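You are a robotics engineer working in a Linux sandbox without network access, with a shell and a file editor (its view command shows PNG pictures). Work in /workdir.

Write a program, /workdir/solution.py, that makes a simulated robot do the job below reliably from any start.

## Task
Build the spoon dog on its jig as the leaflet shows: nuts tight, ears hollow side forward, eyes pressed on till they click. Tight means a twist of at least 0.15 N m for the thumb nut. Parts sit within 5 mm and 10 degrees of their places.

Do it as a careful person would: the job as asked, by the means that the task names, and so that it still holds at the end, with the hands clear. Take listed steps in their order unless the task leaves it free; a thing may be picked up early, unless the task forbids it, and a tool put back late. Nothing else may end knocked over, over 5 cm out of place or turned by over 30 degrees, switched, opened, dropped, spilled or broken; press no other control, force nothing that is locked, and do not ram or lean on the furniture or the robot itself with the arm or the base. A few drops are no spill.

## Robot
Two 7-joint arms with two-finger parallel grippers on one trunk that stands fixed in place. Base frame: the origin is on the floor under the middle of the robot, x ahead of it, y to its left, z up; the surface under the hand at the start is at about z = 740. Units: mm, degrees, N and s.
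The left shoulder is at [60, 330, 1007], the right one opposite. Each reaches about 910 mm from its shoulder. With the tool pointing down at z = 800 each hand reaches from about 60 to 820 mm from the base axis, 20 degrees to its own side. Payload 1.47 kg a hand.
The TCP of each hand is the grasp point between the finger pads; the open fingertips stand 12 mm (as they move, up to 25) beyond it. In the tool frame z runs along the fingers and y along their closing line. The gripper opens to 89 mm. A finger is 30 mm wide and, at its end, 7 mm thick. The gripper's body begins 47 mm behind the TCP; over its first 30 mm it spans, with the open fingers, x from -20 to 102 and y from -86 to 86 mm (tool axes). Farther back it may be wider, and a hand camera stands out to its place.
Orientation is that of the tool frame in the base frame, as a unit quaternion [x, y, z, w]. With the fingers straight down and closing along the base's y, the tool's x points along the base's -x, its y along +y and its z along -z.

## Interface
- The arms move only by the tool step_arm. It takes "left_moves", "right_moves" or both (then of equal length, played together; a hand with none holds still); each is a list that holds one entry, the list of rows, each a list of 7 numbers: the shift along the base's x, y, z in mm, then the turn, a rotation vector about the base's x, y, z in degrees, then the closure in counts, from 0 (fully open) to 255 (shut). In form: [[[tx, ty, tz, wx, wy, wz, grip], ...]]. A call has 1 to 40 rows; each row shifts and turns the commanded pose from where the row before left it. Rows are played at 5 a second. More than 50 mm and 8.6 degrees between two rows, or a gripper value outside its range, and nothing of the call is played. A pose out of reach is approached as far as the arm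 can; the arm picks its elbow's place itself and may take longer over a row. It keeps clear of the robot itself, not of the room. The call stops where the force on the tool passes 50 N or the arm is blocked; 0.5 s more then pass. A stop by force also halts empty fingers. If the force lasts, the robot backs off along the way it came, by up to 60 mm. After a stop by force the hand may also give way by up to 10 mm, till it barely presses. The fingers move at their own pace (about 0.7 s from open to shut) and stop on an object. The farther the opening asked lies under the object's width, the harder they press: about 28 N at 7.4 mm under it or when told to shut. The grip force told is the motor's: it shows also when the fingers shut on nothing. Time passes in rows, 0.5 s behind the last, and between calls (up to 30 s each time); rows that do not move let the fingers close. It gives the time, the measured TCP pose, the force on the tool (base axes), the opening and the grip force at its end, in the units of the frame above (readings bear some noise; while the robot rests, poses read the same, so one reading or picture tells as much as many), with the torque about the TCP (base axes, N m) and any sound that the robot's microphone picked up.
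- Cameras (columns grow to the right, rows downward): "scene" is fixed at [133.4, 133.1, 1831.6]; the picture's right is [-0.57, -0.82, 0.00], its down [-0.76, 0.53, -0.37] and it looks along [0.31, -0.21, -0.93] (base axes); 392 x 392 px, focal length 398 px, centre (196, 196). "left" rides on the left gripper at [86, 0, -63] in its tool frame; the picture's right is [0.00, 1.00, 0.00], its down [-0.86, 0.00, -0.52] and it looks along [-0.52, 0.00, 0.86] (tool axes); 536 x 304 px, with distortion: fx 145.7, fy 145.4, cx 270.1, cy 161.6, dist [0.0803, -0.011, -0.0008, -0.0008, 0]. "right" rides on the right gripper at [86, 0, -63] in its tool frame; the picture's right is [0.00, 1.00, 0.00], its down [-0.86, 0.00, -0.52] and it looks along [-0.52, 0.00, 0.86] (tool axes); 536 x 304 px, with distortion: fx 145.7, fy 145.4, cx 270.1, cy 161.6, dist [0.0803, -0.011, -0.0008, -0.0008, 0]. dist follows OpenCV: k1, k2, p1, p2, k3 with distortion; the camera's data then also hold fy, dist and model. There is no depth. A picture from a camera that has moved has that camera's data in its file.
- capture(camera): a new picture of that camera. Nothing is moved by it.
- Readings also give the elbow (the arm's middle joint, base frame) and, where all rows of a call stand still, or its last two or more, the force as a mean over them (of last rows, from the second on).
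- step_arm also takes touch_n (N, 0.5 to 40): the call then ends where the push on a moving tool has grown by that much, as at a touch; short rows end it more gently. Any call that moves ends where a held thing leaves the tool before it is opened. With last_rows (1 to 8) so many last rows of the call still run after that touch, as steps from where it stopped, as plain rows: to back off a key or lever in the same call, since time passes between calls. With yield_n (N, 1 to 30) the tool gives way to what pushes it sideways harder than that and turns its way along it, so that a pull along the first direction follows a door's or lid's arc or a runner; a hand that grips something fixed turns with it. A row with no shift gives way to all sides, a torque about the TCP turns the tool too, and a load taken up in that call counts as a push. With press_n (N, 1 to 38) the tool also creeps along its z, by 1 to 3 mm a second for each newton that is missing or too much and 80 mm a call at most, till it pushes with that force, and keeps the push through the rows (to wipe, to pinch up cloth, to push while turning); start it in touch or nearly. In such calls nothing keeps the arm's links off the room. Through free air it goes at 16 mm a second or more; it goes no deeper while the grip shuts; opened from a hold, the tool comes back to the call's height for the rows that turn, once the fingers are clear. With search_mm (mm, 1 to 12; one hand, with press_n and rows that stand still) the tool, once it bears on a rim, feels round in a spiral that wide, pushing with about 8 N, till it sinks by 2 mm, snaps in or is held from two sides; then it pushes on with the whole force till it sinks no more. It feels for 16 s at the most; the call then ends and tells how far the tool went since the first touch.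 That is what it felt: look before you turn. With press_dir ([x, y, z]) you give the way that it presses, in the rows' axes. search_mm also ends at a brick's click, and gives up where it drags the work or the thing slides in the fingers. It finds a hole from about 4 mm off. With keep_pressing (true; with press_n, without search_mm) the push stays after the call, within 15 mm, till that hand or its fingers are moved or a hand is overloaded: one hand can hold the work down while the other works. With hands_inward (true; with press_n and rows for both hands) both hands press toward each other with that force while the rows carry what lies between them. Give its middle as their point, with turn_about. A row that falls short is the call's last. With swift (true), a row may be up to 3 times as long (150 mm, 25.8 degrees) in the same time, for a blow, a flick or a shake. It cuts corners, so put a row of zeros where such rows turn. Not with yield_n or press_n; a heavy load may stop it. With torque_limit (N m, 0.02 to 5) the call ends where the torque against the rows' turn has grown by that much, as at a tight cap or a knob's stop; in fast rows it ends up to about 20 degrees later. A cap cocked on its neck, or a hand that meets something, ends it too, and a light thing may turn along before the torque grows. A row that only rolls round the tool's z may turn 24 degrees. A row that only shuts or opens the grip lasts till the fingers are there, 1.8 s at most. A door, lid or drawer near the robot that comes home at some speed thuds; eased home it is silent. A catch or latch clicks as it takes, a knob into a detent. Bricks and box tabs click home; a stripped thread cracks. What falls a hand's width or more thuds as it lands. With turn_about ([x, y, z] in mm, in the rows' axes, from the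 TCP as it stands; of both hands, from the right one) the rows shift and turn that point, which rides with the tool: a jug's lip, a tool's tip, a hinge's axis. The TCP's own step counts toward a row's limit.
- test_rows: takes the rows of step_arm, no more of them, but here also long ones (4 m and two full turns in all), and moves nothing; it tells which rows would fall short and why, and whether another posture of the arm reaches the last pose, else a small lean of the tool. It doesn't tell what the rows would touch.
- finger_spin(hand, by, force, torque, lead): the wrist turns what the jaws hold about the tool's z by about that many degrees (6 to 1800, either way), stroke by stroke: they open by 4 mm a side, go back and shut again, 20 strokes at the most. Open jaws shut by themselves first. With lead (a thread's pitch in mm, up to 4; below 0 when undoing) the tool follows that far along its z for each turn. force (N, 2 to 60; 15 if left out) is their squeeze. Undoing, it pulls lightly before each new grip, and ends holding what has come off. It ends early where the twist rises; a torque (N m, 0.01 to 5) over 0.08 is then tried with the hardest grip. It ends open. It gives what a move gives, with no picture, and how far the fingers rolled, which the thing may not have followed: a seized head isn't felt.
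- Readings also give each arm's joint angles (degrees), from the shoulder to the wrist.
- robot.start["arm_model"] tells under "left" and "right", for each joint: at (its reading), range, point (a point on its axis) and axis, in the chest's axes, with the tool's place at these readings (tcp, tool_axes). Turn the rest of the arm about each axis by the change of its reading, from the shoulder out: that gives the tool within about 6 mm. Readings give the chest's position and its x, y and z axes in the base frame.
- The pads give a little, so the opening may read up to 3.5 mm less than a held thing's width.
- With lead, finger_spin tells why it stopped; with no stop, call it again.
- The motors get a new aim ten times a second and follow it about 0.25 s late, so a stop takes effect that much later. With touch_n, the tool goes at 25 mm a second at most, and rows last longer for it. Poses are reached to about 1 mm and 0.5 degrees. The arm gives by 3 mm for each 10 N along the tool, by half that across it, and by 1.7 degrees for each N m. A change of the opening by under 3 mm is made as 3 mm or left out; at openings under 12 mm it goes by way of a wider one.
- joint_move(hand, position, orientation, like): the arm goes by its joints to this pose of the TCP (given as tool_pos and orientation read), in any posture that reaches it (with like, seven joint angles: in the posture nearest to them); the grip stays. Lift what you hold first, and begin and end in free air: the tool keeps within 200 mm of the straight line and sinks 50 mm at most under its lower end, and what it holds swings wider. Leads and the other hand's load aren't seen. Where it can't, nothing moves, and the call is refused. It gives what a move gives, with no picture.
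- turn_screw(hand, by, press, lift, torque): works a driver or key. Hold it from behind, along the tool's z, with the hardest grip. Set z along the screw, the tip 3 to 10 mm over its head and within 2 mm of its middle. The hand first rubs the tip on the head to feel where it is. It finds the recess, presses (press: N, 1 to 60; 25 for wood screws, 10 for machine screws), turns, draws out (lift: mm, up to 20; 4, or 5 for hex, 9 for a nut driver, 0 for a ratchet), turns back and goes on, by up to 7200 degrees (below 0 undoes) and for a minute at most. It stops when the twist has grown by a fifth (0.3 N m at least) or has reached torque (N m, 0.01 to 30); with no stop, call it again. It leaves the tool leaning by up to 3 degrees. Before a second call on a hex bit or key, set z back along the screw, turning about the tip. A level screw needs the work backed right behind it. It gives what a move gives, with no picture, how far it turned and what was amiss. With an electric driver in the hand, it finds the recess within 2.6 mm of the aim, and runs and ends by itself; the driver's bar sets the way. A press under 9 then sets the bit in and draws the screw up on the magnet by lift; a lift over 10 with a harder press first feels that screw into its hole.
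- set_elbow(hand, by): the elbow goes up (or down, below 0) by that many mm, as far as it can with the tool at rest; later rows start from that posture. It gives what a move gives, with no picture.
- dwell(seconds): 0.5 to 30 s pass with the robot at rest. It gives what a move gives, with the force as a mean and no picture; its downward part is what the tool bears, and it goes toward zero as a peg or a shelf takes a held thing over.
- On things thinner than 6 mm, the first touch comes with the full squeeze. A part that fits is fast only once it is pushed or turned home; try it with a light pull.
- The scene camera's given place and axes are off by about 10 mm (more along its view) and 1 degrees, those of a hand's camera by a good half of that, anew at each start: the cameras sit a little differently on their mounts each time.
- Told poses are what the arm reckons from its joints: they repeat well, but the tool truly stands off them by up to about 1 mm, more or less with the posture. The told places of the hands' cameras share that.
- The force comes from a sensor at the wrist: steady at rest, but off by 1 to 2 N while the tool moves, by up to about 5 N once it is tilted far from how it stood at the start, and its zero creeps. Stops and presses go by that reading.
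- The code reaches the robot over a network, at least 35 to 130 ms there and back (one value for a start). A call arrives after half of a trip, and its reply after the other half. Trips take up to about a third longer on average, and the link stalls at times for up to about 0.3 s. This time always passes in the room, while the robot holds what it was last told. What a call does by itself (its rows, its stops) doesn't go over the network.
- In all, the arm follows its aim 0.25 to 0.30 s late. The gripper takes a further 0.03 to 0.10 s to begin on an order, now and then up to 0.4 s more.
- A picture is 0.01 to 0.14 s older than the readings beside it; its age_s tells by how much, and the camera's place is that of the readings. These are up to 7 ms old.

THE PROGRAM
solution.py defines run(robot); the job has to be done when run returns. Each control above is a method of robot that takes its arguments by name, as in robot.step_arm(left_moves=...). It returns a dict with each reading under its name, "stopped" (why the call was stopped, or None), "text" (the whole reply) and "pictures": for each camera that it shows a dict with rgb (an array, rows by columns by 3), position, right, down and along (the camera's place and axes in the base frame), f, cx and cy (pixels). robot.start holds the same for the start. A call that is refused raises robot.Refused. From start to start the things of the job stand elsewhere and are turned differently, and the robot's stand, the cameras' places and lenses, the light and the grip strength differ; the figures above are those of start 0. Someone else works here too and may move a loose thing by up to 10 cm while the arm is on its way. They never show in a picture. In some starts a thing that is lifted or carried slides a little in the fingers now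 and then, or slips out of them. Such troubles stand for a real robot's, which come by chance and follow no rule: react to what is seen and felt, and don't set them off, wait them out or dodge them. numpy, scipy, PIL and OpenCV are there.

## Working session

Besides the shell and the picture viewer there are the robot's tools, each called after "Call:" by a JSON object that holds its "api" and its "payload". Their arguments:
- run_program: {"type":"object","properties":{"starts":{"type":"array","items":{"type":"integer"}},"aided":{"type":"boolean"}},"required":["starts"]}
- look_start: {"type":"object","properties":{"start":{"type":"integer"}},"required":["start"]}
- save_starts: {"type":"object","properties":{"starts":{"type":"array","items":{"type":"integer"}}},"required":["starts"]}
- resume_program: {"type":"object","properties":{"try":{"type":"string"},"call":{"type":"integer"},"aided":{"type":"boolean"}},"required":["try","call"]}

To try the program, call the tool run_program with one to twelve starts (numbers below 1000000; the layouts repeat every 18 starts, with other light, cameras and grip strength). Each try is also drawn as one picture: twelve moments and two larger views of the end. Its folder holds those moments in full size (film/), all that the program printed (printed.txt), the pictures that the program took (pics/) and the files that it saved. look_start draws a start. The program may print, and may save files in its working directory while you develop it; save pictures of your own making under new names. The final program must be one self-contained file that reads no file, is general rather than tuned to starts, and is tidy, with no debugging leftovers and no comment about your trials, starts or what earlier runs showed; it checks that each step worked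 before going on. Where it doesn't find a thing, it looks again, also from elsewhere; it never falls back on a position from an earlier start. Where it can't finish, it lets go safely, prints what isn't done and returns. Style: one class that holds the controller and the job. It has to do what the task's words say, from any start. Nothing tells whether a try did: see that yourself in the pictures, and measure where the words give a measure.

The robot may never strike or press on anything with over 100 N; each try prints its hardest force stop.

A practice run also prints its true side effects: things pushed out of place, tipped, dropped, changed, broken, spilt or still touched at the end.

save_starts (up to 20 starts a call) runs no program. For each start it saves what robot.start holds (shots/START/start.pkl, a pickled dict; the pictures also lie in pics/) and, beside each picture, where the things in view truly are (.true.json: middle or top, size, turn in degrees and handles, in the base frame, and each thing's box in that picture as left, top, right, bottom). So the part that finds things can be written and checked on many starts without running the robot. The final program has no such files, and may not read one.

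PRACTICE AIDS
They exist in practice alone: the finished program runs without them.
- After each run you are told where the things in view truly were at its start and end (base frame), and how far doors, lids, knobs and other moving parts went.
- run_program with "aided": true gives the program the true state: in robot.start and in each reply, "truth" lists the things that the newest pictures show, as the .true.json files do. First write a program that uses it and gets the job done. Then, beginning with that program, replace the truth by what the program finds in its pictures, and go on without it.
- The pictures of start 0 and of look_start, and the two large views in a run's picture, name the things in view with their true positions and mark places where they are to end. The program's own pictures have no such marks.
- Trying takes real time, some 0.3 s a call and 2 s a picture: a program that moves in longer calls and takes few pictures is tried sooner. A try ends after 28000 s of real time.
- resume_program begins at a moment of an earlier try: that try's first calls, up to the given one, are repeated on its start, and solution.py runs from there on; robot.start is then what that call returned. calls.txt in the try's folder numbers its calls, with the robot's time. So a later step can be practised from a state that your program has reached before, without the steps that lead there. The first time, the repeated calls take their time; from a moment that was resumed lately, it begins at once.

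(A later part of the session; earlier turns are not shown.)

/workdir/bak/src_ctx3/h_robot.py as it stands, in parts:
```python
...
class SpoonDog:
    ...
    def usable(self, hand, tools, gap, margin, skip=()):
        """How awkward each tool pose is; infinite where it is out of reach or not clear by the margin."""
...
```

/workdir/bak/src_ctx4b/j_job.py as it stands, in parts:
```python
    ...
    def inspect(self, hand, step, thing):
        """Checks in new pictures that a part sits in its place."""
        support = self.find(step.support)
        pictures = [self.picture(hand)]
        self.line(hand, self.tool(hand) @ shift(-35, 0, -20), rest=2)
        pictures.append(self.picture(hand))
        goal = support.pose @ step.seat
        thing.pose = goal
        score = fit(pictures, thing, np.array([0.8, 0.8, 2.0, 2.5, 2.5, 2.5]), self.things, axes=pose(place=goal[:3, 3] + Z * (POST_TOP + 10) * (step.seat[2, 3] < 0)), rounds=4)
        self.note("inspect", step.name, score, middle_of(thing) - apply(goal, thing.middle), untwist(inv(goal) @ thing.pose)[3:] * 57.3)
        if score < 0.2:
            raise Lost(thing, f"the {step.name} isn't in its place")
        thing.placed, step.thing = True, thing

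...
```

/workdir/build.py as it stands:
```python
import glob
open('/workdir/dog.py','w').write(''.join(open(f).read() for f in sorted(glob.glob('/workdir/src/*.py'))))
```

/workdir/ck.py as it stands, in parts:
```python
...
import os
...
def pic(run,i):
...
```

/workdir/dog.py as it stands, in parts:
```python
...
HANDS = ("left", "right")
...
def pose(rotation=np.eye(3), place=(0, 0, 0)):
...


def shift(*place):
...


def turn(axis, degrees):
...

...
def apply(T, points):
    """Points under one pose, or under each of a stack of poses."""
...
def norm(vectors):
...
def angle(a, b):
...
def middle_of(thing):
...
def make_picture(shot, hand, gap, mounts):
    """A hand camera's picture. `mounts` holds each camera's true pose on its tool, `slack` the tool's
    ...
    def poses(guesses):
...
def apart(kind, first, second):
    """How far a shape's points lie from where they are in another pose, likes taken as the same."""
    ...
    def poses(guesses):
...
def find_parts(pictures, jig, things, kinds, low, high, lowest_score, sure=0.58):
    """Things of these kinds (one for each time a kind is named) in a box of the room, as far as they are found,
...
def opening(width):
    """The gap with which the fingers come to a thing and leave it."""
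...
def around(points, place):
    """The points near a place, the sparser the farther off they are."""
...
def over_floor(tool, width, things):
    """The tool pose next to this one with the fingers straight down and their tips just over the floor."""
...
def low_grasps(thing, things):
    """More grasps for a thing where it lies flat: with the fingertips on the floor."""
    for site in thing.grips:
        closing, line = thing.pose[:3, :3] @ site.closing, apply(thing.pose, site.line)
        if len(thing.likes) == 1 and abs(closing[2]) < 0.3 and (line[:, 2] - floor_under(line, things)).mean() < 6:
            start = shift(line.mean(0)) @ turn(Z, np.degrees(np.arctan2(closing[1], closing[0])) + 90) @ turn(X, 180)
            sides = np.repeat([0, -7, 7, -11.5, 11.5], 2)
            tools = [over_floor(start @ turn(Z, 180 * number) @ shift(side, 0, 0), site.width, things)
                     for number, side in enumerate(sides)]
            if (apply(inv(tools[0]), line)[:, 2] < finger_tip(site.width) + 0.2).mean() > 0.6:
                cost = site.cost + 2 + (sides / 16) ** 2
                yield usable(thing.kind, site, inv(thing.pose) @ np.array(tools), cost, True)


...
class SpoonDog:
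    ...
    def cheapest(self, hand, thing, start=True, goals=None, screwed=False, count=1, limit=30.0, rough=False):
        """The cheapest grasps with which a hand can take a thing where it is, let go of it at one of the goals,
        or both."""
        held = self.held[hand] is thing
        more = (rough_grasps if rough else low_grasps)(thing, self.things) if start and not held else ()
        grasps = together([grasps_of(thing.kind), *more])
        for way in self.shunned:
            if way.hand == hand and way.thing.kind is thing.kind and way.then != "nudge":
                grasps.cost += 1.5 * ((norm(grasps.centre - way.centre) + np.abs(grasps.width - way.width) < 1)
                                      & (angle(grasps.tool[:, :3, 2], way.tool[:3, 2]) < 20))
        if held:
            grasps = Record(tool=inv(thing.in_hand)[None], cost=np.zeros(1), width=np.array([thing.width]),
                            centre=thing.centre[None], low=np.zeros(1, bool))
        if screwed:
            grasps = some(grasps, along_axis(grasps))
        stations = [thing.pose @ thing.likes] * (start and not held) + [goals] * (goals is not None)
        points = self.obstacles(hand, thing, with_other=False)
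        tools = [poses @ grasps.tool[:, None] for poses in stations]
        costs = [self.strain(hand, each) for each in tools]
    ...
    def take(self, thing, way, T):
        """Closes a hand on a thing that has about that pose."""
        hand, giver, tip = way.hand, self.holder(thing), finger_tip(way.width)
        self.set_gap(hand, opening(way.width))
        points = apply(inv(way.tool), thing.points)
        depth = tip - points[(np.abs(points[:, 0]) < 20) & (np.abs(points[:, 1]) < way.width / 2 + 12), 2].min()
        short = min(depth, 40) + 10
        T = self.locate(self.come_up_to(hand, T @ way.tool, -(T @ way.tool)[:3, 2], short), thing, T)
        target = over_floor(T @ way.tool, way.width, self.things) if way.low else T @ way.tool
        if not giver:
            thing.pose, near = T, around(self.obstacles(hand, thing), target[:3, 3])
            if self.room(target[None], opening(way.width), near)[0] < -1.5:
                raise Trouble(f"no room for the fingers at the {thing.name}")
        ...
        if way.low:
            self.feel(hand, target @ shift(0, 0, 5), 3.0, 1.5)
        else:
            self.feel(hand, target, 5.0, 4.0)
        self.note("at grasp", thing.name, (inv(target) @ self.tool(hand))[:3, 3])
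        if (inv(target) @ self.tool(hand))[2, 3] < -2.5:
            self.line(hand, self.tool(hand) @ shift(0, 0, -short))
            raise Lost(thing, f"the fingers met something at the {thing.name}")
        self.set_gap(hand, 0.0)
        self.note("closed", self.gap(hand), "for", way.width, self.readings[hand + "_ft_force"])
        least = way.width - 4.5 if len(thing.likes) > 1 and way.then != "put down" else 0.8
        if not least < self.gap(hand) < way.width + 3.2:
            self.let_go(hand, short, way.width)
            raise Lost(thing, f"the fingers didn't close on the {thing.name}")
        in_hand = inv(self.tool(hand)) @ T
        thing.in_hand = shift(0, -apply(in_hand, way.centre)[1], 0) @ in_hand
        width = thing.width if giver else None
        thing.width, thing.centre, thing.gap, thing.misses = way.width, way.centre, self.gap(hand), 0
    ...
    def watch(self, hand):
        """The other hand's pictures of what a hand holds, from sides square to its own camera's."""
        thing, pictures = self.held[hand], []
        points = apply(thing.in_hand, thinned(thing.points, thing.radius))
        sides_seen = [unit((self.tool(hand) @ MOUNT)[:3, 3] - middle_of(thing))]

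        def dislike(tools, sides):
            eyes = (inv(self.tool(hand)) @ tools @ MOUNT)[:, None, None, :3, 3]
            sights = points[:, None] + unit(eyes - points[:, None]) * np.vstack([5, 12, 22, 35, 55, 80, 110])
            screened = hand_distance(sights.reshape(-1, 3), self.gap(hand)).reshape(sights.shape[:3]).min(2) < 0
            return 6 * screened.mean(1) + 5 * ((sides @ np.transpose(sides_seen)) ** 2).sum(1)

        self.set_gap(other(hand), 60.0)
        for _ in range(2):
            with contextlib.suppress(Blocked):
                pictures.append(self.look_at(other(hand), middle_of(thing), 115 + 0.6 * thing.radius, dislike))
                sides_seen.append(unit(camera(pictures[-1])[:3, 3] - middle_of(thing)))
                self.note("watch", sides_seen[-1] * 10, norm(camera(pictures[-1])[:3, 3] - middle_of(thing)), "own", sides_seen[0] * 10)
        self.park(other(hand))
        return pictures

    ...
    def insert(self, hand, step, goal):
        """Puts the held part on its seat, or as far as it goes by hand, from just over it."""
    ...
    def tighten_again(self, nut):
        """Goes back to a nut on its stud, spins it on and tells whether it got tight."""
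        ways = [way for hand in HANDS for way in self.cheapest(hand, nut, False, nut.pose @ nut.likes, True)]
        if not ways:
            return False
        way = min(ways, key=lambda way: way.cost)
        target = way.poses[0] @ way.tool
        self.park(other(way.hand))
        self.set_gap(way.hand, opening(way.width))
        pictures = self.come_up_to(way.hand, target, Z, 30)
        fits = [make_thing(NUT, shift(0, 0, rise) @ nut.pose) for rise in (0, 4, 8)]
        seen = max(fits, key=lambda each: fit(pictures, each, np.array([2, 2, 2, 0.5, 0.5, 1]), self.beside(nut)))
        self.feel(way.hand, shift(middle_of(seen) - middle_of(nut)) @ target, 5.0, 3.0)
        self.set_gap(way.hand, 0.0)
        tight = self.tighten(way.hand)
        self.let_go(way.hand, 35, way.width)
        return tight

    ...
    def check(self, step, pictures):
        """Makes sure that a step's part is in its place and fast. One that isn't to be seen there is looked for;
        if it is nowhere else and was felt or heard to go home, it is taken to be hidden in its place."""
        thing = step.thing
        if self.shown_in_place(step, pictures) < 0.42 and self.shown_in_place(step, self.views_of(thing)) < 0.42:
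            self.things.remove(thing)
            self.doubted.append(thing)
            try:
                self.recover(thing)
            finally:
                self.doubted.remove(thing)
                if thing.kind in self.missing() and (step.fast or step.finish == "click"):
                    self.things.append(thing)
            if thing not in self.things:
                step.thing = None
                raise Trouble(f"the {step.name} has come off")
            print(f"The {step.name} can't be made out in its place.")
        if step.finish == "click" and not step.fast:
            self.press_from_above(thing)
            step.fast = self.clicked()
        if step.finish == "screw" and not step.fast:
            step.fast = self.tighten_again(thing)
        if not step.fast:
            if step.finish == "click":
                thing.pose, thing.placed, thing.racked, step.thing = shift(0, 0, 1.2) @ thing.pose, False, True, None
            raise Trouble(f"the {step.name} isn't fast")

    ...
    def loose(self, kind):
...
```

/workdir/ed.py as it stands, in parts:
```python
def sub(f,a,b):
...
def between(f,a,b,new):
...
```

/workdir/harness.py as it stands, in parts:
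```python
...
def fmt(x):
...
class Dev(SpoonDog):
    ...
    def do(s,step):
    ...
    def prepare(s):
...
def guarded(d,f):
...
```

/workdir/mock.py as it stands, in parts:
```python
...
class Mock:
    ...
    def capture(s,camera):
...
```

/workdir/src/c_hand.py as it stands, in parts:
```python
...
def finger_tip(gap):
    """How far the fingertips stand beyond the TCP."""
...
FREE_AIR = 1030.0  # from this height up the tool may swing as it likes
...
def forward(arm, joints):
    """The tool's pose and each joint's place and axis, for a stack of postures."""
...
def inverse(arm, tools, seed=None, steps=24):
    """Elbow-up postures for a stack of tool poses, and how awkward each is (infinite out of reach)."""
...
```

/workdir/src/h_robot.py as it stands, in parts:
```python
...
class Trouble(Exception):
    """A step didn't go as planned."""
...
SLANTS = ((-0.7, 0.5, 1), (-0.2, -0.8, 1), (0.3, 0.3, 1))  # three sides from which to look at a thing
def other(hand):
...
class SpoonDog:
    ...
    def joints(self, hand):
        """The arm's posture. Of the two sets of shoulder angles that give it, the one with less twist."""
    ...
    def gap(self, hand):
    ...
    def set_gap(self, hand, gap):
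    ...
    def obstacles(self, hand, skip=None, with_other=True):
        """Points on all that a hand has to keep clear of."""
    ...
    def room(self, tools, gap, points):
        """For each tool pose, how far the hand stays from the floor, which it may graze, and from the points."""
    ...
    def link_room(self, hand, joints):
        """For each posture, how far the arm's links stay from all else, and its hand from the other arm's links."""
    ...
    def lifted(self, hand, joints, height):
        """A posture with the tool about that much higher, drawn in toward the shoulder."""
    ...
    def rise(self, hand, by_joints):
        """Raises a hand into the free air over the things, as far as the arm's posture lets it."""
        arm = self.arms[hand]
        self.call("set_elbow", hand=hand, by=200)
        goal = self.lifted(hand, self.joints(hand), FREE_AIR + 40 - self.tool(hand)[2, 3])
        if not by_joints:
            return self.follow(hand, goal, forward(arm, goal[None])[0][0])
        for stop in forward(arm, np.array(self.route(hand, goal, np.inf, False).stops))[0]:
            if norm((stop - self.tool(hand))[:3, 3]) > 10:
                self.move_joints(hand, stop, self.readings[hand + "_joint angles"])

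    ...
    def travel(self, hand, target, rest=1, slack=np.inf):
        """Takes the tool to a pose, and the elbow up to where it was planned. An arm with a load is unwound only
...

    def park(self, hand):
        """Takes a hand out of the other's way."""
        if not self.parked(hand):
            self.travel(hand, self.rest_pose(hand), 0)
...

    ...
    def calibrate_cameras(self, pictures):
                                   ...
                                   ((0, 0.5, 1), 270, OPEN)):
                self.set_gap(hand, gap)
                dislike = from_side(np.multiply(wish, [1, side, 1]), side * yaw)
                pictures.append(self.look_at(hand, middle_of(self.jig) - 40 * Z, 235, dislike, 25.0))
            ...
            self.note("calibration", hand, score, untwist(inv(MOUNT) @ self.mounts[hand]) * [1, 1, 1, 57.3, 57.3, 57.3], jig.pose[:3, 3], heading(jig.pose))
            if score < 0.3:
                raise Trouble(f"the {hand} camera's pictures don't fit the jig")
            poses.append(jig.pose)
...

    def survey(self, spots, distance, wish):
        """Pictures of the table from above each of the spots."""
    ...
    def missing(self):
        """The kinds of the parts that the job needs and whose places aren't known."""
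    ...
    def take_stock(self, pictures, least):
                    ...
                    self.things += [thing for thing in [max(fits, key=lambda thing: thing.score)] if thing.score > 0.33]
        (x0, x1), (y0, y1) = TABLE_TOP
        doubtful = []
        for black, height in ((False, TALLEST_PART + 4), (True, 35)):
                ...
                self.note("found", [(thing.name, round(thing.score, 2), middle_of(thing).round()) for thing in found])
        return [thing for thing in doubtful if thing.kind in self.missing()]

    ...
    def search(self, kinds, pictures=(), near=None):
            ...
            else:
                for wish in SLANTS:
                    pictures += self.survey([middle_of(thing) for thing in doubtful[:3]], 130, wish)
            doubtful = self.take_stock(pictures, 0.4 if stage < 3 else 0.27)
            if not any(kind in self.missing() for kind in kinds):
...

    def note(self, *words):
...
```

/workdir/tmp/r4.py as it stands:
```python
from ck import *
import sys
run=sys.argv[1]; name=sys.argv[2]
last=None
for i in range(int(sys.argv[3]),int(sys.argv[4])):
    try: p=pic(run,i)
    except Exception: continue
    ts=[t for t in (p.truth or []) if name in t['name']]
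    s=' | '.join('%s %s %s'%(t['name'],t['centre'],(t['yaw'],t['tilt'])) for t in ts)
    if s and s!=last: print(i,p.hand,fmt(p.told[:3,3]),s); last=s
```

```bash
cd /workdir; export OPENBLAS_NUM_THREADS=1 OMP_NUM_THREADS=1; cp -r src bak/src_ctx12a; cat > tmp/e22.py <<'E'
from ed import *
sub('g_grasp','''            tools = [over_floor(start @ turn(Z, 180 * number) @ shift(side, 0, 0), site.width, things)
                     for number, side in enumerate(sides)]
            if (apply(inv(tools[0]), line)[:, 2] < finger_tip(site.width) + 0.2).mean() > 0.6:
                cost = site.cost + 2 + (sides / 16) ** 2
                yield usable(thing.kind, site, inv(thing.pose) @ np.array(tools), cost, True)
''','''            tools = np.array([over_floor(start @ turn(Z, 180 * number) @ shift(side, 0, 0), site.width, things)
                              for number, side in enumerate(sides)])
            reach = (apply(inv(tools), line)[..., 2] < finger_tip(site.width) + 0.2).mean(1) > 0.6
            if reach.any():
                cost = site.cost + 2 + (sides[reach] / 16) ** 2
                yield usable(thing.kind, site, inv(thing.pose) @ tools[reach], cost, True)
''')
sub('i_plan','''        for way in self.shunned:
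            if way.hand == hand and way.thing.kind is thing.kind and way.then != "nudge":
                grasps.cost += 1.5 * ((norm(grasps.centre - way.centre) + np.abs(grasps.width - way.width) < 1)
                                      & (angle(grasps.tool[:, :3, 2], way.tool[:3, 2]) < 20))
''','''        failed_here = np.zeros(len(grasps.cost))
        for way in self.shunned:
            if way.hand == hand and way.thing.kind is thing.kind and way.then != "nudge":
                alike = norm(grasps.centre - way.centre) + np.abs(grasps.width - way.width) < 1
                alike &= angle(grasps.tool[:, :3, 2], way.tool[:3, 2]) < 20
                grasps.cost += alike * (1.5 + 4 * failed_here)
                failed_here += alike * (start and apart(thing.kind, way.poses[0], thing.pose) < 8)
''')
between('h_robot','''        (x0, x1), (y0, y1) = TABLE_TOP
        doubtful = []''','''        return [thing for thing in doubtful if thing.kind in self.missing()]''','''        corner, doubtful = self.jig.pose[:3, 3] * [1, 1, 0] + TABLE * Z, []
        table = corner[:2] + np.transpose(TABLE_TOP) + [(-8, -8), (0, 8)]
        plate = np.sort(apply(self.jig.pose, np.column_stack([*PLATE, (0, 0)]))[:, :2], axis=0)
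        for black, (low, high), height in ((False, table, TALLEST_PART + 4), (True, table, 35), (True, plate, 35)):
            kinds = [kind for kind in self.missing() if (kind.colour == BLACK) == black]
            if kinds:
                found, others = find_parts(pictures, self.jig, self.things, kinds, np.append(low, TABLE - 2),
                                           np.append(high, TABLE + height), least)
                self.things += found
                doubtful += others
                self.note("found", [(thing.name, round(thing.score, 2), middle_of(thing).round()) for thing in found])
''')
sub('h_robot','''                for wish in SLANTS:
                    pictures += self.survey([middle_of(thing) for thing in doubtful[:3]], 130, wish)
''','''                spots = [middle_of(thing) for thing in doubtful[:3]]
                if stage == 2 and EYE in kinds and EYE in self.missing():
                    spots += [apply(self.jig.pose, x * X) for x in (-70, 25, 115)]
                for wish in SLANTS:
                    pictures += self.survey(spots, 130, wish)
''')
sub('h_robot','if score < 0.3:\n                raise Trouble(f"the {hand} camera','if score < 0.2:\n                raise Trouble(f"the {hand} camera')
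sub('j_job','''                self.doubted.remove(thing)
''','''                self.doubted.remove(thing)
                for found in self.loose(thing.kind):
                    if apart(thing.kind, found.pose, thing.pose) < 3.5:
                        self.things.remove(found)
''')
sub('h_robot','''        goal = self.lifted(hand, self.joints(hand), FREE_AIR + 40 - self.tool(hand)[2, 3])
''','''        above = self.lifted(hand, self.joints(hand), FREE_AIR + 40 - self.tool(hand)[2, 3])
        outward = np.array([shift(0, share * arm.point[0, 1], 0) for share in (0, 0.25, 0.5, 0.75)])
        goals = inverse(arm, outward @ forward(arm, above[None])[0][0], above, 10)[0]
        goal = goals[self.link_room(hand, goals).clip(None, 25).argmax()]
''')
sub('h_robot','''    def park(self, hand):''','''    def shape_hand(self, hand, gap):
        """Sets an empty hand's opening, after taking it away from anything that its fingers would meet."""
        tool = self.tool(hand)[None]
        points = around(self.obstacles(hand), tool[0, :3, 3])
        clear = [self.room(tool, each, points)[0] for each in np.linspace(self.gap(hand), gap, 8)]
        if min(clear) < min(5, clear[0] - 1):
            self.park(hand)
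        self.set_gap(hand, gap)

    def park(self, hand):''')
sub('h_robot','''                self.set_gap(hand, gap)
                dislike''','''                self.shape_hand(hand, gap)
                dislike''')
sub('j_job','''        self.set_gap(hand, opening(way.width))
        points =''','''        self.shape_hand(hand, opening(way.width))
        points =''')
sub('j_job','self.set_gap(other(hand), 60.0)','self.shape_hand(other(hand), 60.0)')
sub('j_job','''        self.set_gap(hand, 0.0)
        seen = self.locate''','''        self.shape_hand(hand, 0.0)
        seen = self.locate''')
sub('j_job','self.set_gap(way.hand, opening(way.width))','self.shape_hand(way.hand, opening(way.width))')
sub('j_job','''        self.set_gap(hand, 0.0)
        self.travel(hand, shift(0, 0, 25) @ target)''','''        self.shape_hand(hand, 0.0)
        self.travel(hand, shift(0, 0, 25) @ target)''')
E
./py tmp/e22.py; cat ed.py; grep -n "set_gap" src/*.py; grep -n "def inverse" -A32 src/c_hand.py; grep -n "return \[thing for thing in doubtful" src/h_robot.py
```

```text
def sub(f,a,b):
    f='/workdir/src/'+f.removesuffix('.py')+'.py'; s=open(f).read(); assert s.count(a)==1,(f,s.count(a),a); open(f,'w').write(s.replace(a,b))
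def between(f,a,b,new):
    f='/workdir/src/'+f.removesuffix('.py')+'.py'; s=open(f).read(); i=s.index(a); j=s.index(b,i+1) if b else len(s); open(f,'w').write(s[:i]+new+s[j:])
src/h_robot.py:145:    def set_gap(self, hand, gap):
src/h_robot.py:421:        self.set_gap(hand, gap)
src/j_job.py:75:        self.set_gap(hand, 0.0)
src/j_job.py:92:        self.set_gap(hand, opening(width))
src/j_job.py:220:        self.set_gap(hand, 6.0)
src/j_job.py:379:        self.set_gap(way.hand, 0.0)
src/j_job.py:414:        self.set_gap(hand, 20.0)
128:def inverse(arm, tools, seed=None, steps=24):
129-    """Elbow-up postures for a stack of tool poses, and how awkward each is (infinite out of reach)."""
130-    low, high = arm.limits.copy()
131-    low[3] = 32
132-    if seed is None:
133-        wrist = tools[:, :3, 3] - 250 * tools[:, :3, 2] - arm.point[0]
134-        seed = np.tile([0.0, 10, 0, 105, 0, 60, 0], (len(tools), 1))
135-        seed[:, 0] = np.degrees(np.arctan2(wrist[:, 1], wrist[:, 0])) * arm.axis[0, 2]
136-    joints = np.array(np.broadcast_to(seed, (len(tools), 7)))
137-    for step in range(steps + 1):
138-        now, points, axes = forward(arm, joints)
139-        off = Rotation.from_matrix(tools[:, :3, :3] @ now[:, :3, :3].transpose(0, 2, 1)).as_rotvec()
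140-        miss = np.hstack([(tools[:, :3, 3] - now[:, :3, 3]) / 300, off])[..., None]
141-        if step == steps:
142-            break
143-        gain = np.concatenate([np.cross(axes, now[:, None, :3, 3] - points) / 300, axes], 2)
144-        ease = -0.2 * ((2 * joints - low - high) / (high - low)) ** 9 - np.radians(joints) * [0, 0, 0.1, 0, 0.03, 0, 0]
145-        ease = ease[..., None] * (3 < step < steps - 5)
146-        firmness = gain.transpose(0, 2, 1) @ gain + 1e-3 * np.eye(6)
147-        change = (ease + gain @ np.linalg.solve(firmness, miss - gain.transpose(0, 2, 1) @ ease))[..., 0]
148-        roll = change[:, 6]
149-        change[:, :6] /= np.maximum(1, np.abs(change[:, :6]).max(1, keepdims=True) / 0.5)
150-        if step == 0:
151-            change[:, :6] *= np.abs(roll[:, None]) < 0.5
152-        joints += np.degrees(change)
153-        joints[:, 6] = (joints[:, 6] + 180) % 360 - 180
154-        joints = np.clip(joints, low + 1, high - 1)
155-    room = np.minimum(joints - low, high - joints).min(1)
156-    awkward = 2 * (np.maximum(0, 30 - room) / 22) ** 2 + (joints[:, 2] / 60) ** 2 + (joints[:, 4] / 110) ** 2
157-    awkward += (np.maximum(0, joints[:, [3, 5]] - [158, 150]) ** 2).sum(1) / 36
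158-    return joints, np.where((norm(miss[..., 0]) < 0.004) & (room > 8), awkward, np.inf)
159-
160-
569:        return [thing for thing in doubtful if thing.kind in self.missing()]
```

```bash
cd /workdir; export OPENBLAS_NUM_THREADS=1 OMP_NUM_THREADS=1; python3 build.py; cat > tmp/x8.py <<'E'
from harness import *
def go(d):
    for h in HANDS:
        a,b=[d.robot.capture(camera=h)['pictures'][h]['rgb'].astype(float) for _ in range(2)]
        d.note('noise',h,(a-b).std(),a.mean(),make_picture(d.robot.capture(camera=h)['pictures'][h],h,80,d.mounts).grain)
    d.prepare(); d.do(d.steps[0])
E
cat > solution.py <<'E'
import sys
sys.path.insert(0,'/workdir'); sys.path.insert(0,'/workdir/tmp')
def run(robot):
    from harness import Dev,guarded
    import x8
    guarded(Dev(robot),x8.go)
E
```

```text
(no output)
```

Call:
{"api": "run_program", "payload": {"starts": [79,61,25], "aided": true}}

```text
start 79: the program ran to its end; ended at 421 s after 288 calls; force stops 0; side effects: none; picture: runs/046_start79/film.png
truly, at the start (base frame, mm): spoon spine middle [453.0, 170.0, 791.0], turned 176.0 degrees; spoon tongue middle [436.0, 499.0, 768.0], turned -90.0 degrees; spoon skull middle [341.0, 487.0, 779.0], turned -90.0 degrees; right hind leg middle [487.0, -71.0, 791.0], turned -91.0 degrees; left hind leg middle [747.0, -115.0, 795.0], turned -48.0 degrees; right front leg middle [586.0, -93.0, 791.0], turned -97.0 degrees; left front leg middle [498.0, -212.0, 795.0], turned -85.0 degrees; spoon ear middle [400.0, -25.0, 780.0], turned -90.0 degrees; spoon ear middle [400.0, -75.0, 780.0], turned -90.0 degrees; spoon tail middle [400.0, -136.0, 793.0], turned -90.0 degrees; spacer ring middle [400.0, -180.0, 759.0], turned -90.0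 degrees; spacer ring middle [400.0, -225.0, 759.0], turned -90.0 degrees; thumb nut middle [701.0, -204.0, 749.0], turned 89.0 degrees; thumb nut middle [362.0, 106.0, 749.0], turned 84.0 degrees; thumb nut middle [375.0, 53.0, 749.0], turned 129.0 degrees; bead eye middle [520.0, 78.0, 758.0], turned -136.0 degrees
truly, at the end (base frame, mm): spoon spine middle [520.0, 205.0, 869.0], turned -90.0 degrees; spoon tongue middle [436.0, 499.0, 768.0], turned -90.0 degrees; spoon skull middle [341.0, 487.0, 779.0], turned -90.0 degrees; right hind leg middle [487.0, -71.0, 791.0], turned -91.0 degrees; left hind leg middle [747.0, -115.0, 795.0], turned -48.0 degrees; right front leg middle [586.0, -93.0, 791.0], turned -97.0 degrees; left front leg middle [600.0, -227.0, 767.0], turned -109.0 degrees; spoon ear middle [400.0, -25.0, 780.0], turned -90.0 degrees; spoon ear middle [400.0, -75.0, 780.0], turned -90.0 degrees; spoon tail middle [400.0, -136.0, 793.0], turned -90.0 degrees; spacer ring middle [400.0, -180.0, 759.0], turned -90.0 degrees; spacer ring middle [400.0, -225.0, 759.0], turned -90.0 degrees; thumb nut middle [701.0, -204.0, 749.0], turned 89.0 degrees; thumb nut middle [362.0, 106.0, 749.0], turned 84.0 degrees; thumb nut middle [375.0, 53.0, 749.0], turned 129.0 degrees; bead eye middle [552.0, -10.0, 746.0], turned 29.0 degrees
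At the spine: the eye had to be pushed from where it lay.

start 61: the program ran to its end; ended at 266 s after 185 calls; force stops 0; side effects: none; picture: runs/046_start61/film.png
truly, at the start (base frame, mm): spoon spine middle [453.0, 170.0, 791.0], turned 176.0 degrees; spoon tongue middle [436.0, 499.0, 768.0], turned -90.0 degrees; spoon skull middle [341.0, 487.0, 779.0], turned -90.0 degrees; right hind leg middle [487.0, -71.0, 791.0], turned -91.0 degrees; left hind leg middle [747.0, -115.0, 795.0], turned -48.0 degrees; right front leg middle [586.0, -93.0, 791.0], turned -97.0 degrees; left front leg middle [498.0, -212.0, 795.0], turned -85.0 degrees; spoon ear middle [400.0, -25.0, 780.0], turned -90.0 degrees; spoon ear middle [400.0, -75.0, 780.0], turned -90.0 degrees; spoon tail middle [400.0, -136.0, 793.0], turned -90.0 degrees; spacer ring middle [400.0, -180.0, 759.0], turned -90.0 degrees; spacer ring middle [400.0, -225.0, 759.0], turned -90.0 degrees; thumb nut middle [701.0, -204.0, 749.0], turned 89.0 degrees; thumb nut middle [362.0, 106.0, 749.0], turned 84.0 degrees; thumb nut middle [375.0, 53.0, 749.0], turned 129.0 degrees; bead eye middle [294.0, -264.0, 746.0], turned -148.0 degrees
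truly, at the end (base frame, mm): spoon spine middle [520.0, 205.0, 869.0], turned -90.0 degrees; spoon tongue middle [436.0, 499.0, 768.0], turned -90.0 degrees; spoon skull middle [341.0, 487.0, 779.0], turned -90.0 degrees; right hind leg middle [487.0, -71.0, 791.0], turned -91.0 degrees; left hind leg middle [747.0, -115.0, 795.0], turned -48.0 degrees; right front leg middle [586.0, -93.0, 791.0], turned -97.0 degrees; left front leg middle [498.0, -212.0, 795.0], turned -85.0 degrees; spoon ear middle [400.0, -25.0, 780.0], turned -90.0 degrees; spoon ear middle [400.0, -75.0, 780.0], turned -90.0 degrees; spoon tail middle [400.0, -136.0, 793.0], turned -90.0 degrees; spacer ring middle [400.0, -180.0, 759.0], turned -90.0 degrees; spacer ring middle [400.0, -225.0, 759.0], turned -90.0 degrees; thumb nut middle [701.0, -204.0, 749.0], turned 89.0 degrees; thumb nut middle [362.0, 106.0, 749.0], turned 84.0 degrees; thumb nut middle [375.0, 53.0, 749.0], turned 129.0 degrees; bead eye middle [550.0, -11.0, 746.0], turned 105.0 degrees

start 25: the program ran to its end; ended at 457 s after 293 calls; force stops 0; side effects: none; picture: runs/046_start25/film.png
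truly, at the start (base frame, mm): spoon spine middle [453.0, 170.0, 791.0], turned 176.0 degrees; spoon tongue middle [436.0, 499.0, 768.0], turned -90.0 degrees; spoon skull middle [341.0, 487.0, 779.0], turned -90.0 degrees; right hind leg middle [487.0, -71.0, 791.0], turned -91.0 degrees; left hind leg middle [747.0, -115.0, 795.0], turned -48.0 degrees; right front leg middle [586.0, -93.0, 791.0], turned -97.0 degrees; left front leg middle [498.0, -212.0, 795.0], turned -85.0 degrees; spoon ear middle [400.0, -25.0, 780.0], turned -90.0 degrees; spoon ear middle [400.0, -75.0, 780.0], turned -90.0 degrees; spoon tail middle [400.0, -136.0, 793.0], turned -90.0 degrees; spacer ring middle [400.0, -180.0, 759.0], turned -90.0 degrees; spacer ring middle [400.0, -225.0, 759.0], turned -90.0 degrees; thumb nut middle [701.0, -204.0, 749.0], turned 89.0 degrees; thumb nut middle [362.0, 106.0, 749.0], turned 84.0 degrees; thumb nut middle [375.0, 53.0, 749.0], turned 129.0 degrees; bead eye middle [520.0, 78.0, 758.0], turned -136.0 degrees
truly, at the end (base frame, mm): spoon spine middle [520.0, 205.0, 869.0], turned -90.0 degrees; spoon tongue middle [436.0, 499.0, 768.0], turned -90.0 degrees; spoon skull middle [341.0, 487.0, 779.0], turned -90.0 degrees; right hind leg middle [487.0, -71.0, 791.0], turned -91.0 degrees; left hind leg middle [771.0, -210.0, 795.0], turned -74.0 degrees; right front leg middle [586.0, -93.0, 791.0], turned -97.0 degrees; left front leg middle [498.0, -212.0, 795.0], turned -85.0 degrees; spoon ear middle [400.0, -25.0, 780.0], turned -90.0 degrees; spoon ear middle [400.0, -75.0, 780.0], turned -90.0 degrees; spoon tail middle [400.0, -136.0, 793.0], turned -90.0 degrees; spacer ring middle [400.0, -180.0, 759.0], turned -90.0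 degrees; spacer ring middle [400.0, -225.0, 759.0], turned -90.0 degrees; thumb nut middle [362.0, 106.0, 749.0], turned 84.0 degrees; thumb nut middle [375.0, 53.0, 749.0], turned 129.0 degrees; bead eye middle [400.0, 140.0, 746.0], turned -66.0 degrees; dog leaflet middle [733.0, 212.0, 873.0], turned -90.0 degrees
At the spine: the eye had to be pushed from where it lay.
```

```bash
cd /workdir; export OPENBLAS_NUM_THREADS=1 OMP_NUM_THREADS=1; for s in 79 25 61; do echo; echo == $s; grep -v "route\|board\|elbow\|agree\|watch\|peck\|absent\|calibration" runs/046_start$s/log.txt | cut -c1-170 | head -$([ $s = 61 ] && echo 14 || echo 42); done; ./py tmp/r4.py 046_start79 "left front" 0 120 | awk '{k=$0; sub(/^[0-9]+ [a-z]+ \[[^]]*\]/,"",k); if (k!=l) print; l=k}'
```

```text
== 79
[0 t0 c1 p0] noise left 1.75 96.79 1.07
[0 t0 c1 p0] noise right 4.93 84.78 1.21
[100 t110 c23 p26] found ((nut 0.75 [703 -204 749]) (left hind leg 0.69 [749 -115 795]) (nut 0.67 [376 53.0 749]) (right hind leg 0.66 [488 -71.0 791]) (nut 0.65 [363 106
[100 t110 c33 p26] found ((eye 0.68 [294 -264 747]))
[100 t110 c41 p26] found ()
[166 t203 c61 p44] found ((left front leg 0.70 [500 -213 795]))
[166 t203 c74 p44] found ()
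[166 t203 c84 p44] found ((eye 0.41 [521 78.0 758]))
[166 t203 c84 p44] ===== spine
[166 t203 c106 p44] nudge eye left 0.16 [-54.0 0.0 0.0] z [-0.0 0.4 -0.9] x [0.2 -0.9 -0.4]
[176 t246 c106 p47] locate eye 0.48 was 0.41 [-1.4 0.0 -0.6 0.0 -0.0 0.1]
[180 t253 c106 p47]   at start False [-1.9 0.4 -0.0]
[181 t257 c106 p47]   pushed [-58.4 -0.3 -0.2] [0.0 0.2 0.0]
[184 t265 c106 p47] TROUBLE the eye had to be pushed from where it lay
[197 t276 c111 p51] found ((eye 0.51 [463 80.0 758]))
[206 t293 c113 p54] closely eye 0.51 0.71 [463 79.8 759] up [0.0 -0.0 1.0] moved 0.42
[206 t293 c113 p54]    truth [0.1 0.8 0.5] tilt 0.06 0
[206 t293 c114 p54] way eye left set down 2.12 width 11.60 tip [0.0 -0.0 2.3] z [0.0 -0.0 -1.0] leans (0 0)
[215 t309 c115 p57] locate eye 0.61 was 0.71 [-0.2 -0.4 -1.7 -0.0 0.0 -0.1]
[217 t312 c115 p57] at grasp eye [-0.3 0.8 -0.2]
[218 t313 c115 p57] closed 12.00 for 11.60 (0.00 -0.30 0.00)
[218 t313 c115 p57] lift 0 6.30 6.30 12.00
[219 t315 c115 p57] way eye left set down 0.08 width 11.60 tip [0.0 -0.1 2.5] z [0.0 0.0 -1.0] leans (0)
[239 t350 c118 p60]   first fit 0.47
[239 t350 c119 p60] in hand eye 21 30 0.47 29 [-1.0 -0.0 -0.2] [0.0 -0.7 0.0]
[239 t350 c119 p60]    truth [-2.0 -0.6 -1.5] tilt 0.58 0
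[241 t356 c119 p60] set down eye [-0.1 -0.2 -2.4]
[243 t358 c124 p60] way spine left mount 1.38 width 5.80 tip [0.0 0.0 8.0] z [0.0 0.0 -1.0] leans (7 0)
[251 t372 c124 p63] locate spine 0.60 was 0.61 [1.7 -0.2 -0.7 0.2 -0.0 -0.2]
[253 t376 c124 p63] at grasp spine [0.3 0.2 0.7]
[254 t377 c124 p63] closed 6.00 for 5.80 (-0.10 -0.30 0.50)
[254 t377 c124 p63] lift 0 7.34 7.34 12.00
[255 t378 c124 p63] --- mount
[263 t388 c125 p66] align jig 0.57 669 [0.4 -0.3 -0.8 -0.0 0.0 -0.0]
[272 t405 c126 p68] in hand spine 0 0 0.66 1717 [-0.8 0.3 -0.4] [-0.1 -0.4 -0.3]
[272 t405 c126 p68]    truth [0.1 -1.0 0.3] tilt 0.56 0
[275 t413 c126 p68]   in after 1 spine [-0.4 -0.6 1.2]
[276 t414 c126 p68]   down [-0.2 -0.7 1.2] True (0.30 -0.30 0.00)
[282 t421 c126 p70] inspect spine 0.53 753 [0.0 -0.0 0.6] [-0.3 0.2 -0.4]
[282 t421 c126 p70] END 405 MB

== 25
[0 t0 c1 p0] noise left 3.96 103.23 1.48
[0 t0 c1 p0] noise right 3.48 96.48 1.34
[97 t109 c26 p26] found ((nut 0.78 [701 -204 749]) (nut 0.72 [375 53.0 749]) (nut 0.70 [362 106 749]) (spine 0.69 [452 170 791]) (right hind leg 0.68 [487 -71.0 791]) (le
[97 t109 c35 p26] found ((eye 0.74 [292 -264 747]))
[97 t109 c43 p26] found ((eye 0.48 [519 78.0 759]))
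[125 t171 c57 p35] found ((left front leg 0.65 [498 -212 795]))
[125 t171 c57 p35] ===== spine
[127 t204 c79 p35] nudge eye left 0.18 [-54.0 0.0 0.0] z [-0.0 0.4 -0.9] x [0.2 -0.9 -0.4]
[135 t216 c79 p38] locate eye 0.42 was 0.48 [0.8 0.0 -0.4 -0.0 -0.0 0.0]
[139 t223 c79 p38]   at start True [0.8 -0.2 0.8]
[140 t228 c79 p38]   pushed [-58.7 -0.1 0.1] [-0.3 0.0 -0.3]
[143 t235 c79 p38] TROUBLE the eye had to be pushed from where it lay
[157 t247 c85 p42] found ()
[157 t247 c90 p42] found ()
[158 t247 c90 p42] tight left -14.70 [0.0 35.8] 450.18
[196 t300 c98 p54] found ((eye 0.49 [464 77.0 759]))
[208 t324 c101 p57] closely eye 0.49 0.65 [465 77.1 759] up [-0.0 0.0 1.0] moved 0.60
[208 t324 c101 p57]    truth [-0.3 -0.9 0.5] tilt 0.03 0
[208 t324 c102 p57] way eye left set down 2.12 width 11.60 tip [0.0 -0.0 2.3] z [0.0 -0.0 -1.0] leans (0 0)
[217 t340 c103 p60] locate eye 0.58 was 0.65 [0.5 -0.9 -1.6 -0.0 0.0 0.2]
[219 t344 c103 p60] at grasp eye [0.9 0.4 -0.3]
[220 t345 c103 p60] closed 12.10 for 11.60 (-0.30 -0.10 -0.10)
[220 t345 c103 p60] lift 0 6.44 6.44 12.00
[221 t346 c103 p60] way eye left set down 0.05 width 11.60 tip [0.0 0.8 2.6] z [0.0 -0.0 -1.0] leans (0)
[236 t371 c106 p63] in hand eye 0 0 0.59 30 [-0.6 -0.1 -1.5] [0.3 -0.8 0.0]
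[236 t371 c106 p63]    truth [0.0 0.4 -0.1] tilt 0.89 0
[238 t376 c106 p63] set down eye [-0.2 -0.1 -1.0]
[240 t379 c111 p63] way spine left mount 1.38 width 5.80 tip [0.0 0.0 8.0] z [0.0 0.0 -1.0] leans (7 0)
[248 t394 c111 p66] locate spine 0.66 was 0.69 [0.6 0.7 -0.1 -0.1 -0.3 0.1]
[250 t398 c111 p66] at grasp spine [-0.4 -0.0 0.6]
[251 t399 c111 p66] closed 5.90 for 5.80 (-0.10 0.00 0.00)
[251 t399 c111 p66] lift 0 8.43 8.43 12.00
[252 t401 c111 p66] --- mount
[263 t414 c114 p69] align jig 0.57 769 [0.3 0.4 0.2 0.0 0.0 -0.1]
[268 t422 c114 p70] unwind right [400 162 881] [-86.7 -21.7 148 122 -101 29.7 138]
[271 t426 c114 p70]   raised False [347 84.4 1070] [-81.2 20.5 152 136 -83.2 50.0 138]
[272 t430 c114 p70]   unwound [347 84.2 1070] [59.0 -18.2 6.5 137 -74.7 37.8 135]
[277 t440 c115 p71] in hand spine 0 0 0.63 1675 [0.1 -0.1 0.5] [0.3 0.1 0.1]
[277 t440 c115 p71]    truth [-0.4 -1.5 -0.2] tilt 0.18 0
[280 t448 c115 p71]   in after 1 spine [0.2 0.0 1.3]
[281 t450 c115 p71]   down [0.1 -0.2 0.3] True (0.10 -0.10 -0.30)
[287 t457 c115 p73] inspect spine 0.56 611 [0.5 -0.0 0.7] [-0.3 -0.1 0.3]

== 61
[0 t0 c1 p0] noise left 2.01 88.09 1.17
[0 t0 c1 p0] noise right 6.05 81.55 1.14
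[100 t114 c21 p26] found ((nut 0.79 [701 -202 749]) (nut 0.77 [374 54.0 749]) (right hind leg 0.74 [486 -70.0 791]) (left hind leg 0.74 [747 -113 795]) (spine 0.72 [451 1
[100 t114 c30 p26] found ((eye 0.77 [293 -263 747]) (eye 0.47 [519 79.0 758]))
[100 t114 c30 p26] ===== spine
[100 t114 c32 p26] way eye left set down 8.25 width 11.60 tip [0.0 8.8 11.7] z [0.0 0.7 -0.7] leans (45 45)
[110 t153 c32 p29] locate eye 0.67 was 0.47 [0.5 -0.7 1.5 0.1 0.0 -0.3]
[112 t156 c32 p29] at grasp eye [0.1 0.5 0.9]
[113 t157 c32 p29] closed 12.00 for 11.60 (1.10 0.40 -0.20)
[113 t157 c32 p29] lift 7 0.41 4.76 12.00
[114 t159 c32 p29] way eye left set down 2.31 width 11.60 tip [-0.0 9.5 11.2] z [0.0 0.7 -0.7] leans (45)
[133 t191 c35 p32] in hand eye 0 0 0.73 37 [0.1 -0.0 -0.9] [-0.3 -1.7 -0.3]
[133 t191 c35 p32]    truth [-0.0 0.4 1.7] tilt 1.86 0
[135 t195 c35 p32] set down eye [0.2 0.1 0.6]
0 left [370 89.7 1070] left front leg [498.0, -212.0, 795.0] (-85.0, 0)
41 left [503 258 887] left front leg [600.0, -227.0, 767.0] (-109.0, 76)
```

```bash
cd /workdir; export OPENBLAS_NUM_THREADS=1 OMP_NUM_THREADS=1; cat > tmp/t4.py <<'E'
from ck import *
import sys
run=sys.argv[1]
for i in range(int(sys.argv[3]),int(sys.argv[4])):
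    p=pic(run,i)
    ts=[t for t in (p.truth or []) if sys.argv[2] in t['name']]
    print(i,p.n,p.hand,fmt(p.told[:3,3]),fmt(p.told[:3,2]),p.gap,[(t['centre'],t['tilt']) for t in ts])
E
./py tmp/t4.py 046_start79 "left front" 14 44; grep -n "thud\|heard" runs/046_start79/log.txt runs/046_start79/calls.log | cut -c1-120 | head; sed -n 1,20p runs/046_start79/log.txt | cut -c1-200
```

```text
14 65 left [379 568 906] [-0.3 0.1 -0.9] 88.4 [([498.0, -212.0, 795.0], 0)]
15 68 left [560 567 906] [-0.3 0.1 -0.9] 88.4 [([498.0, -212.0, 795.0], 0)]
16 71 left [660 529 893] [0.6 0.2 -0.8] 88.4 [([498.0, -212.0, 795.0], 0)]
17 74 left [466 335 911] [0.3 0.2 -0.9] 88.4 [([498.0, -212.0, 795.0], 0)]
18 77 left [369 375 906] [-0.3 0.2 -0.9] 88.4 [([498.0, -212.0, 795.0], 0)]
19 80 left [363 182 906] [-0.1 0.3 -0.9] 88.4 [([498.0, -212.0, 795.0], 0)]
20 83 left [294 26.0 911] [0.3 -0.1 -0.9] 88.4 [([498.0, -212.0, 795.0], 0)]
21 86 left [453 26.0 910] [0.3 -0.1 -0.9] 88.4 [([498.0, -212.0, 795.0], 0)]
22 91 right [650 -57.4 894] [0.6 -0.2 -0.8] 88.8 [([498.0, -212.0, 795.0], 0)]
23 94 right [662 -168 893] [0.5 -0.4 -0.8] 88.8 [([498.0, -212.0, 795.0], 0)]
24 97 right [509 -133 894] [0.3 -0.6 -0.8] 88.8 [([498.0, -212.0, 795.0], 0)]
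25 100 right [340 -134 893] [0.3 -0.6 -0.8] 88.8 [([498.0, -212.0, 795.0], 0)]
26 104 right [580 -90.0 899] [0.3 -0.2 -0.9] 88.8 [([498.0, -212.0, 795.0], 0)]
27 107 right [611 -115 901] [0.5 -0.4 -0.8] 88.8 [([498.0, -212.0, 795.0], 0)]
28 110 right [609 -96.6 902] [0.5 -0.4 -0.8] 88.8 [([498.0, -212.0, 795.0], 0)]
29 115 left [509 294 888] [0.2 -0.3 -0.9] 88.4 [([498.0, -212.0, 795.0], 0)]
30 118 left [505 194 887] [0.3 -0.2 -0.9] 88.4 [([498.0, -212.0, 795.0], 0)]
31 121 left [504 103 888] [0.3 -0.2 -0.9] 88.4 [([498.0, -212.0, 795.0], 0)]
32 126 left [517 252 888] [0.1 0.3 -0.9] 88.4 [([498.0, -212.0, 795.0], 0)]
33 129 left [518 155 887] [0.1 0.3 -0.9] 88.4 [([498.0, -212.0, 795.0], 0)]
34 133 left [518 66.2 888] [0.1 0.3 -0.9] 88.4 [([498.0, -212.0, 795.0], 0)]
35 138 right [577 -83.5 898] [0.1 0.3 -0.9] 88.8 [([498.0, -212.0, 795.0], 0)]
36 141 right [598 -99.4 900] [0.1 0.3 -0.9] 88.8 [([498.0, -212.0, 795.0], 0)]
37 144 right [596 -81.9 899] [0.1 0.3 -0.9] 88.8 [([498.0, -212.0, 795.0], 0)]
38 148 right [537 -120 887] [-0.3 -0.2 -0.9] 88.8 [([498.0, -212.0, 795.0], 0)]
39 152 right [558 -137 890] [-0.3 -0.2 -0.9] 88.8 [([498.0, -212.0, 795.0], 0)]
40 155 right [556 -118 889] [-0.3 -0.2 -0.9] 88.8 [([498.0, -212.0, 795.0], 0)]
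41 160 left [503 258 887] [0.0 0.0 -1.0] 88.4 [([600.0, -227.0, 767.0], 76)]
42 163 left [503 163 887] [0.0 -0.0 -1.0] 88.4 [([600.0, -227.0, 767.0], 76)]
43 166 left [503 72.9 887] [-0.0 0.0 -1.0] 88.4 [([600.0, -227.0, 767.0], 76)]
[0 t0 c1 p0] noise left 1.75 96.79 1.07
[0 t0 c1 p0] noise right 4.93 84.78 1.21
[3 t6 c1 p0] elbow right [18.2 223 73.0] [21.1 57.6 5.5] [0.2 -0.2 0.1]
[13 t13 c1 p2] elbow left [-9.2 -111 22.2] [-0.6 -47.0 4.9] [0.4 -0.8 0.7]
[37 t38 c2 p8] elbow right [49.1 -37.3 13.4] [30.8 -22.5 5.1] [-0.8 -0.7 -0.5]
[46 t51 c2 p10] elbow right [33.3 142 27.4] [20.9 57.1 4.3] [-0.7 0.2 -0.3]
[62 t69 c3 p14] calibration left 0.62 [-3.8 0.7 -1.9 0.4 -0.3 -0.2] [521 204 751] -90.02
[62 t69 c4 p14] calibration right 0.65 [-0.3 0.5 9.4 -0.9 0.4 0.8] [522 203 752] -89.94
[100 t110 c23 p26] found ((nut 0.75 [703 -204 749]) (left hind leg 0.69 [749 -115 795]) (nut 0.67 [376 53.0 749]) (right hind leg 0.66 [488 -71.0 791]) (nut 0.65 [363 106 749]) (spine 0.61 [454 170 79
[100 t110 c33 p26] found ((eye 0.68 [294 -264 747]))
[100 t110 c41 p26] found ()
[166 t203 c44 p44] board spoon board 0.04 0.67 0.73
[166 t203 c45 p44] board fittings board 1.35 0.58 0.66
[166 t203 c61 p44] found ((left front leg 0.70 [500 -213 795]))
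[166 t203 c74 p44] found ()
[166 t203 c84 p44] found ((eye 0.41 [521 78.0 758]))
[166 t203 c84 p44] ===== spine
[166 t203 c106 p44] nudge eye left 0.16 [-54.0 0.0 0.0] z [-0.0 0.4 -0.9] x [0.2 -0.9 -0.4]
[170 t240 c106 p44] elbow left [-45.4 -52.5 10.5] [-34.6 -40.5 6.0] [0.1 0.3 0.1]
[176 t246 c106 p47] locate eye 0.48 was 0.41 [-1.4 0.0 -0.6 0.0 -0.0 0.1]
```

```bash
cd /workdir; export OPENBLAS_NUM_THREADS=1 OMP_NUM_THREADS=1; ./cl 046_start79 152 160 right | cut -c1-200; ./cj 046_start79 152 160 right | cut -c1-200; ls runs/046_start79/ runs/046_start79/film; sed -n 155,166p runs/046_start79/calls.txt | cut -c1-200; ./py tmp/v2.py 046_start79 540,-215,770 70 2.1 38 39 40 41 42 43
```

```text
154 step_arm {} " tool_pos: [555.2, -117.9, 888.7] ft_force: [0.1, -0.3, 0.4] finger_gap: 88.8
157 step_arm {} " tool_pos: [353.3, -466.4, 1087.6] ft_force: [0.2, 0.4, 0.1] finger_gap: 88.8
159 step_arm {} " tool_pos: [354.4, -466.4, 1087.7] ft_force: [0.1, 0.3, 0.1] finger_gap: 88.8
154 step_arm {} " tool_pos: [555.2, -117.9, 888.7] orientation: [0.926, 0.338, -0.161, 0.055] joint angles: [11.7, 34.6, 18.5, 81.8, -13.8, 84.9, -7.7]
157 step_arm {} " tool_pos: [353.3, -466.4, 1087.6] orientation: [0.989, -0.15, -0.002, 0.003] joint angles: [-17.3, -29.9, -5.4, 124.8, -3.1, 85.2, -4.4]
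159 step_arm {} " tool_pos: [354.4, -466.4, 1087.7] orientation: [0.989, -0.15, -0.002, 0.003] joint angles: [-17.2, -29.7, -5.4, 124.6, -3.1, 85.2, -4.3]
runs/046_start79/:
c166.pkl
c243.pkl
c255.pkl
calls.log
calls.txt
film
film.png
log.txt
p
pics
printed.txt
solution.py

runs/046_start79/film:
00_0s.png
01_19s.png
02_44s.png
03_60s.png
04_81s.png
05_99s.png
06_157s.png
07_191s.png
08_247s.png
09_293s.png
10_372s.png
11_421s.png
155 189.4 s test_rows
156 189.5 s test_rows
157 191.1 s step_arm
158 191.1 s capture
159 191.3 s test_rows
160 192.5 s step_arm
161 192.6 s capture
162 192.7 s test_rows
163 196.5 s step_arm
164 196.6 s test_rows
165 199.4 s step_arm
166 199.5 s capture
```

View /workdir/tmp/v.png

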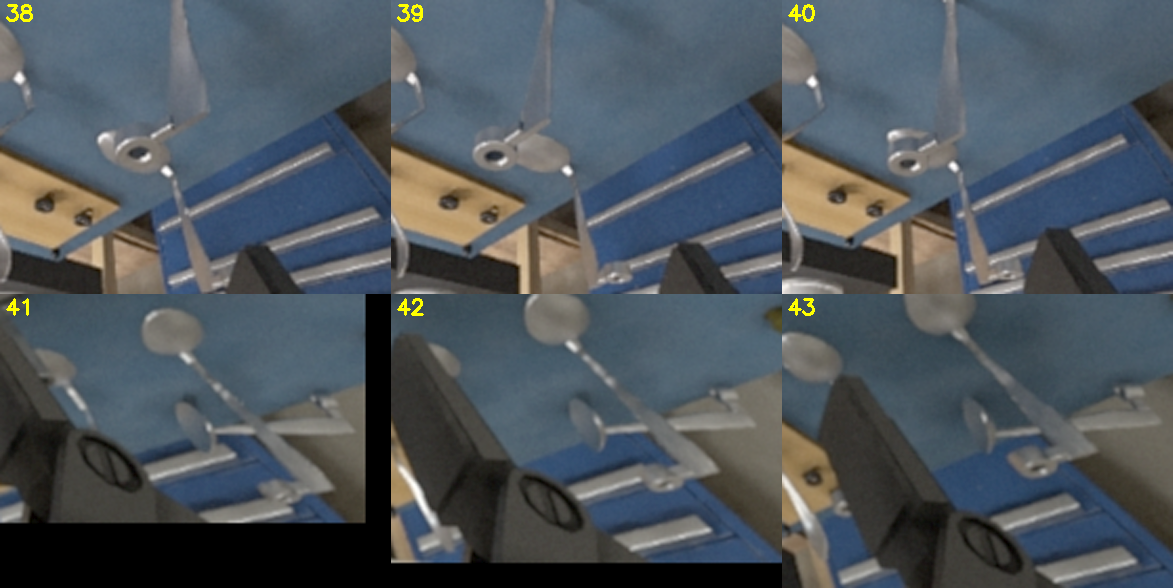

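```bash
cd /workdir; export OPENBLAS_NUM_THREADS=1 OMP_NUM_THREADS=1; ls runs/046_start61/pics | head -16 | tr '\n' ' '; cat > tmp/t5.py <<'E'
import cv2,numpy as np,glob
for s in (61,79,25):
  for h in ('left','right'):
    f=sorted(glob.glob(f'runs/046_start{s}/pics/*_{h}.png'))[:4]
    if f[0].split('/')[-1].startswith('000'): f=f[1:]
    a,b,c=[cv2.imread(x).astype(np.float32) for x in f[:3]]
    g=(a*b).sum()/(b*b).sum()
    sh=cv2.phaseCorrelate(a.mean(2),b.mean(2))[0]
    d=a-g*b
    print(s,h,[x.split('/')[-1][:3] for x in f],round(g,3),np.round(sh,2),round(d.std(),2),round(cv2.blur(d,(9,9)).std(),2), round((c-b).std(),2))
E
python3 tmp/t5.py
```

```text
000_left.json 000_left.png 000_right.json 000_right.png 000_scene.json 000_scene.png 001_left.json 001_left.png 002_left.json 002_left.png 003_left.json 003_left.png 004_right.json 004_right.png 005_right.json 005_right.png 61 left ['001', '002', '003'] 0.987 [-0.01  0.01] 1.93 0.44 4.96
61 right ['004', '005', '006'] 0.867 [ 0.01 -0.  ] 1.8 0.73 3.5
79 left ['001', '002', '003'] 1.011 [ 0.01 -0.  ] 1.68 0.37 2.49
79 right ['004', '005', '006'] 0.906 [0.01 0.01] 1.97 0.69 4.17
25 left ['001', '002', '003'] 1.065 [-0.    0.01] 2.93 0.73 4.79
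25 right ['004', '005', '006'] 1.059 [-0. -0.] 2.51 0.63 2.36
```

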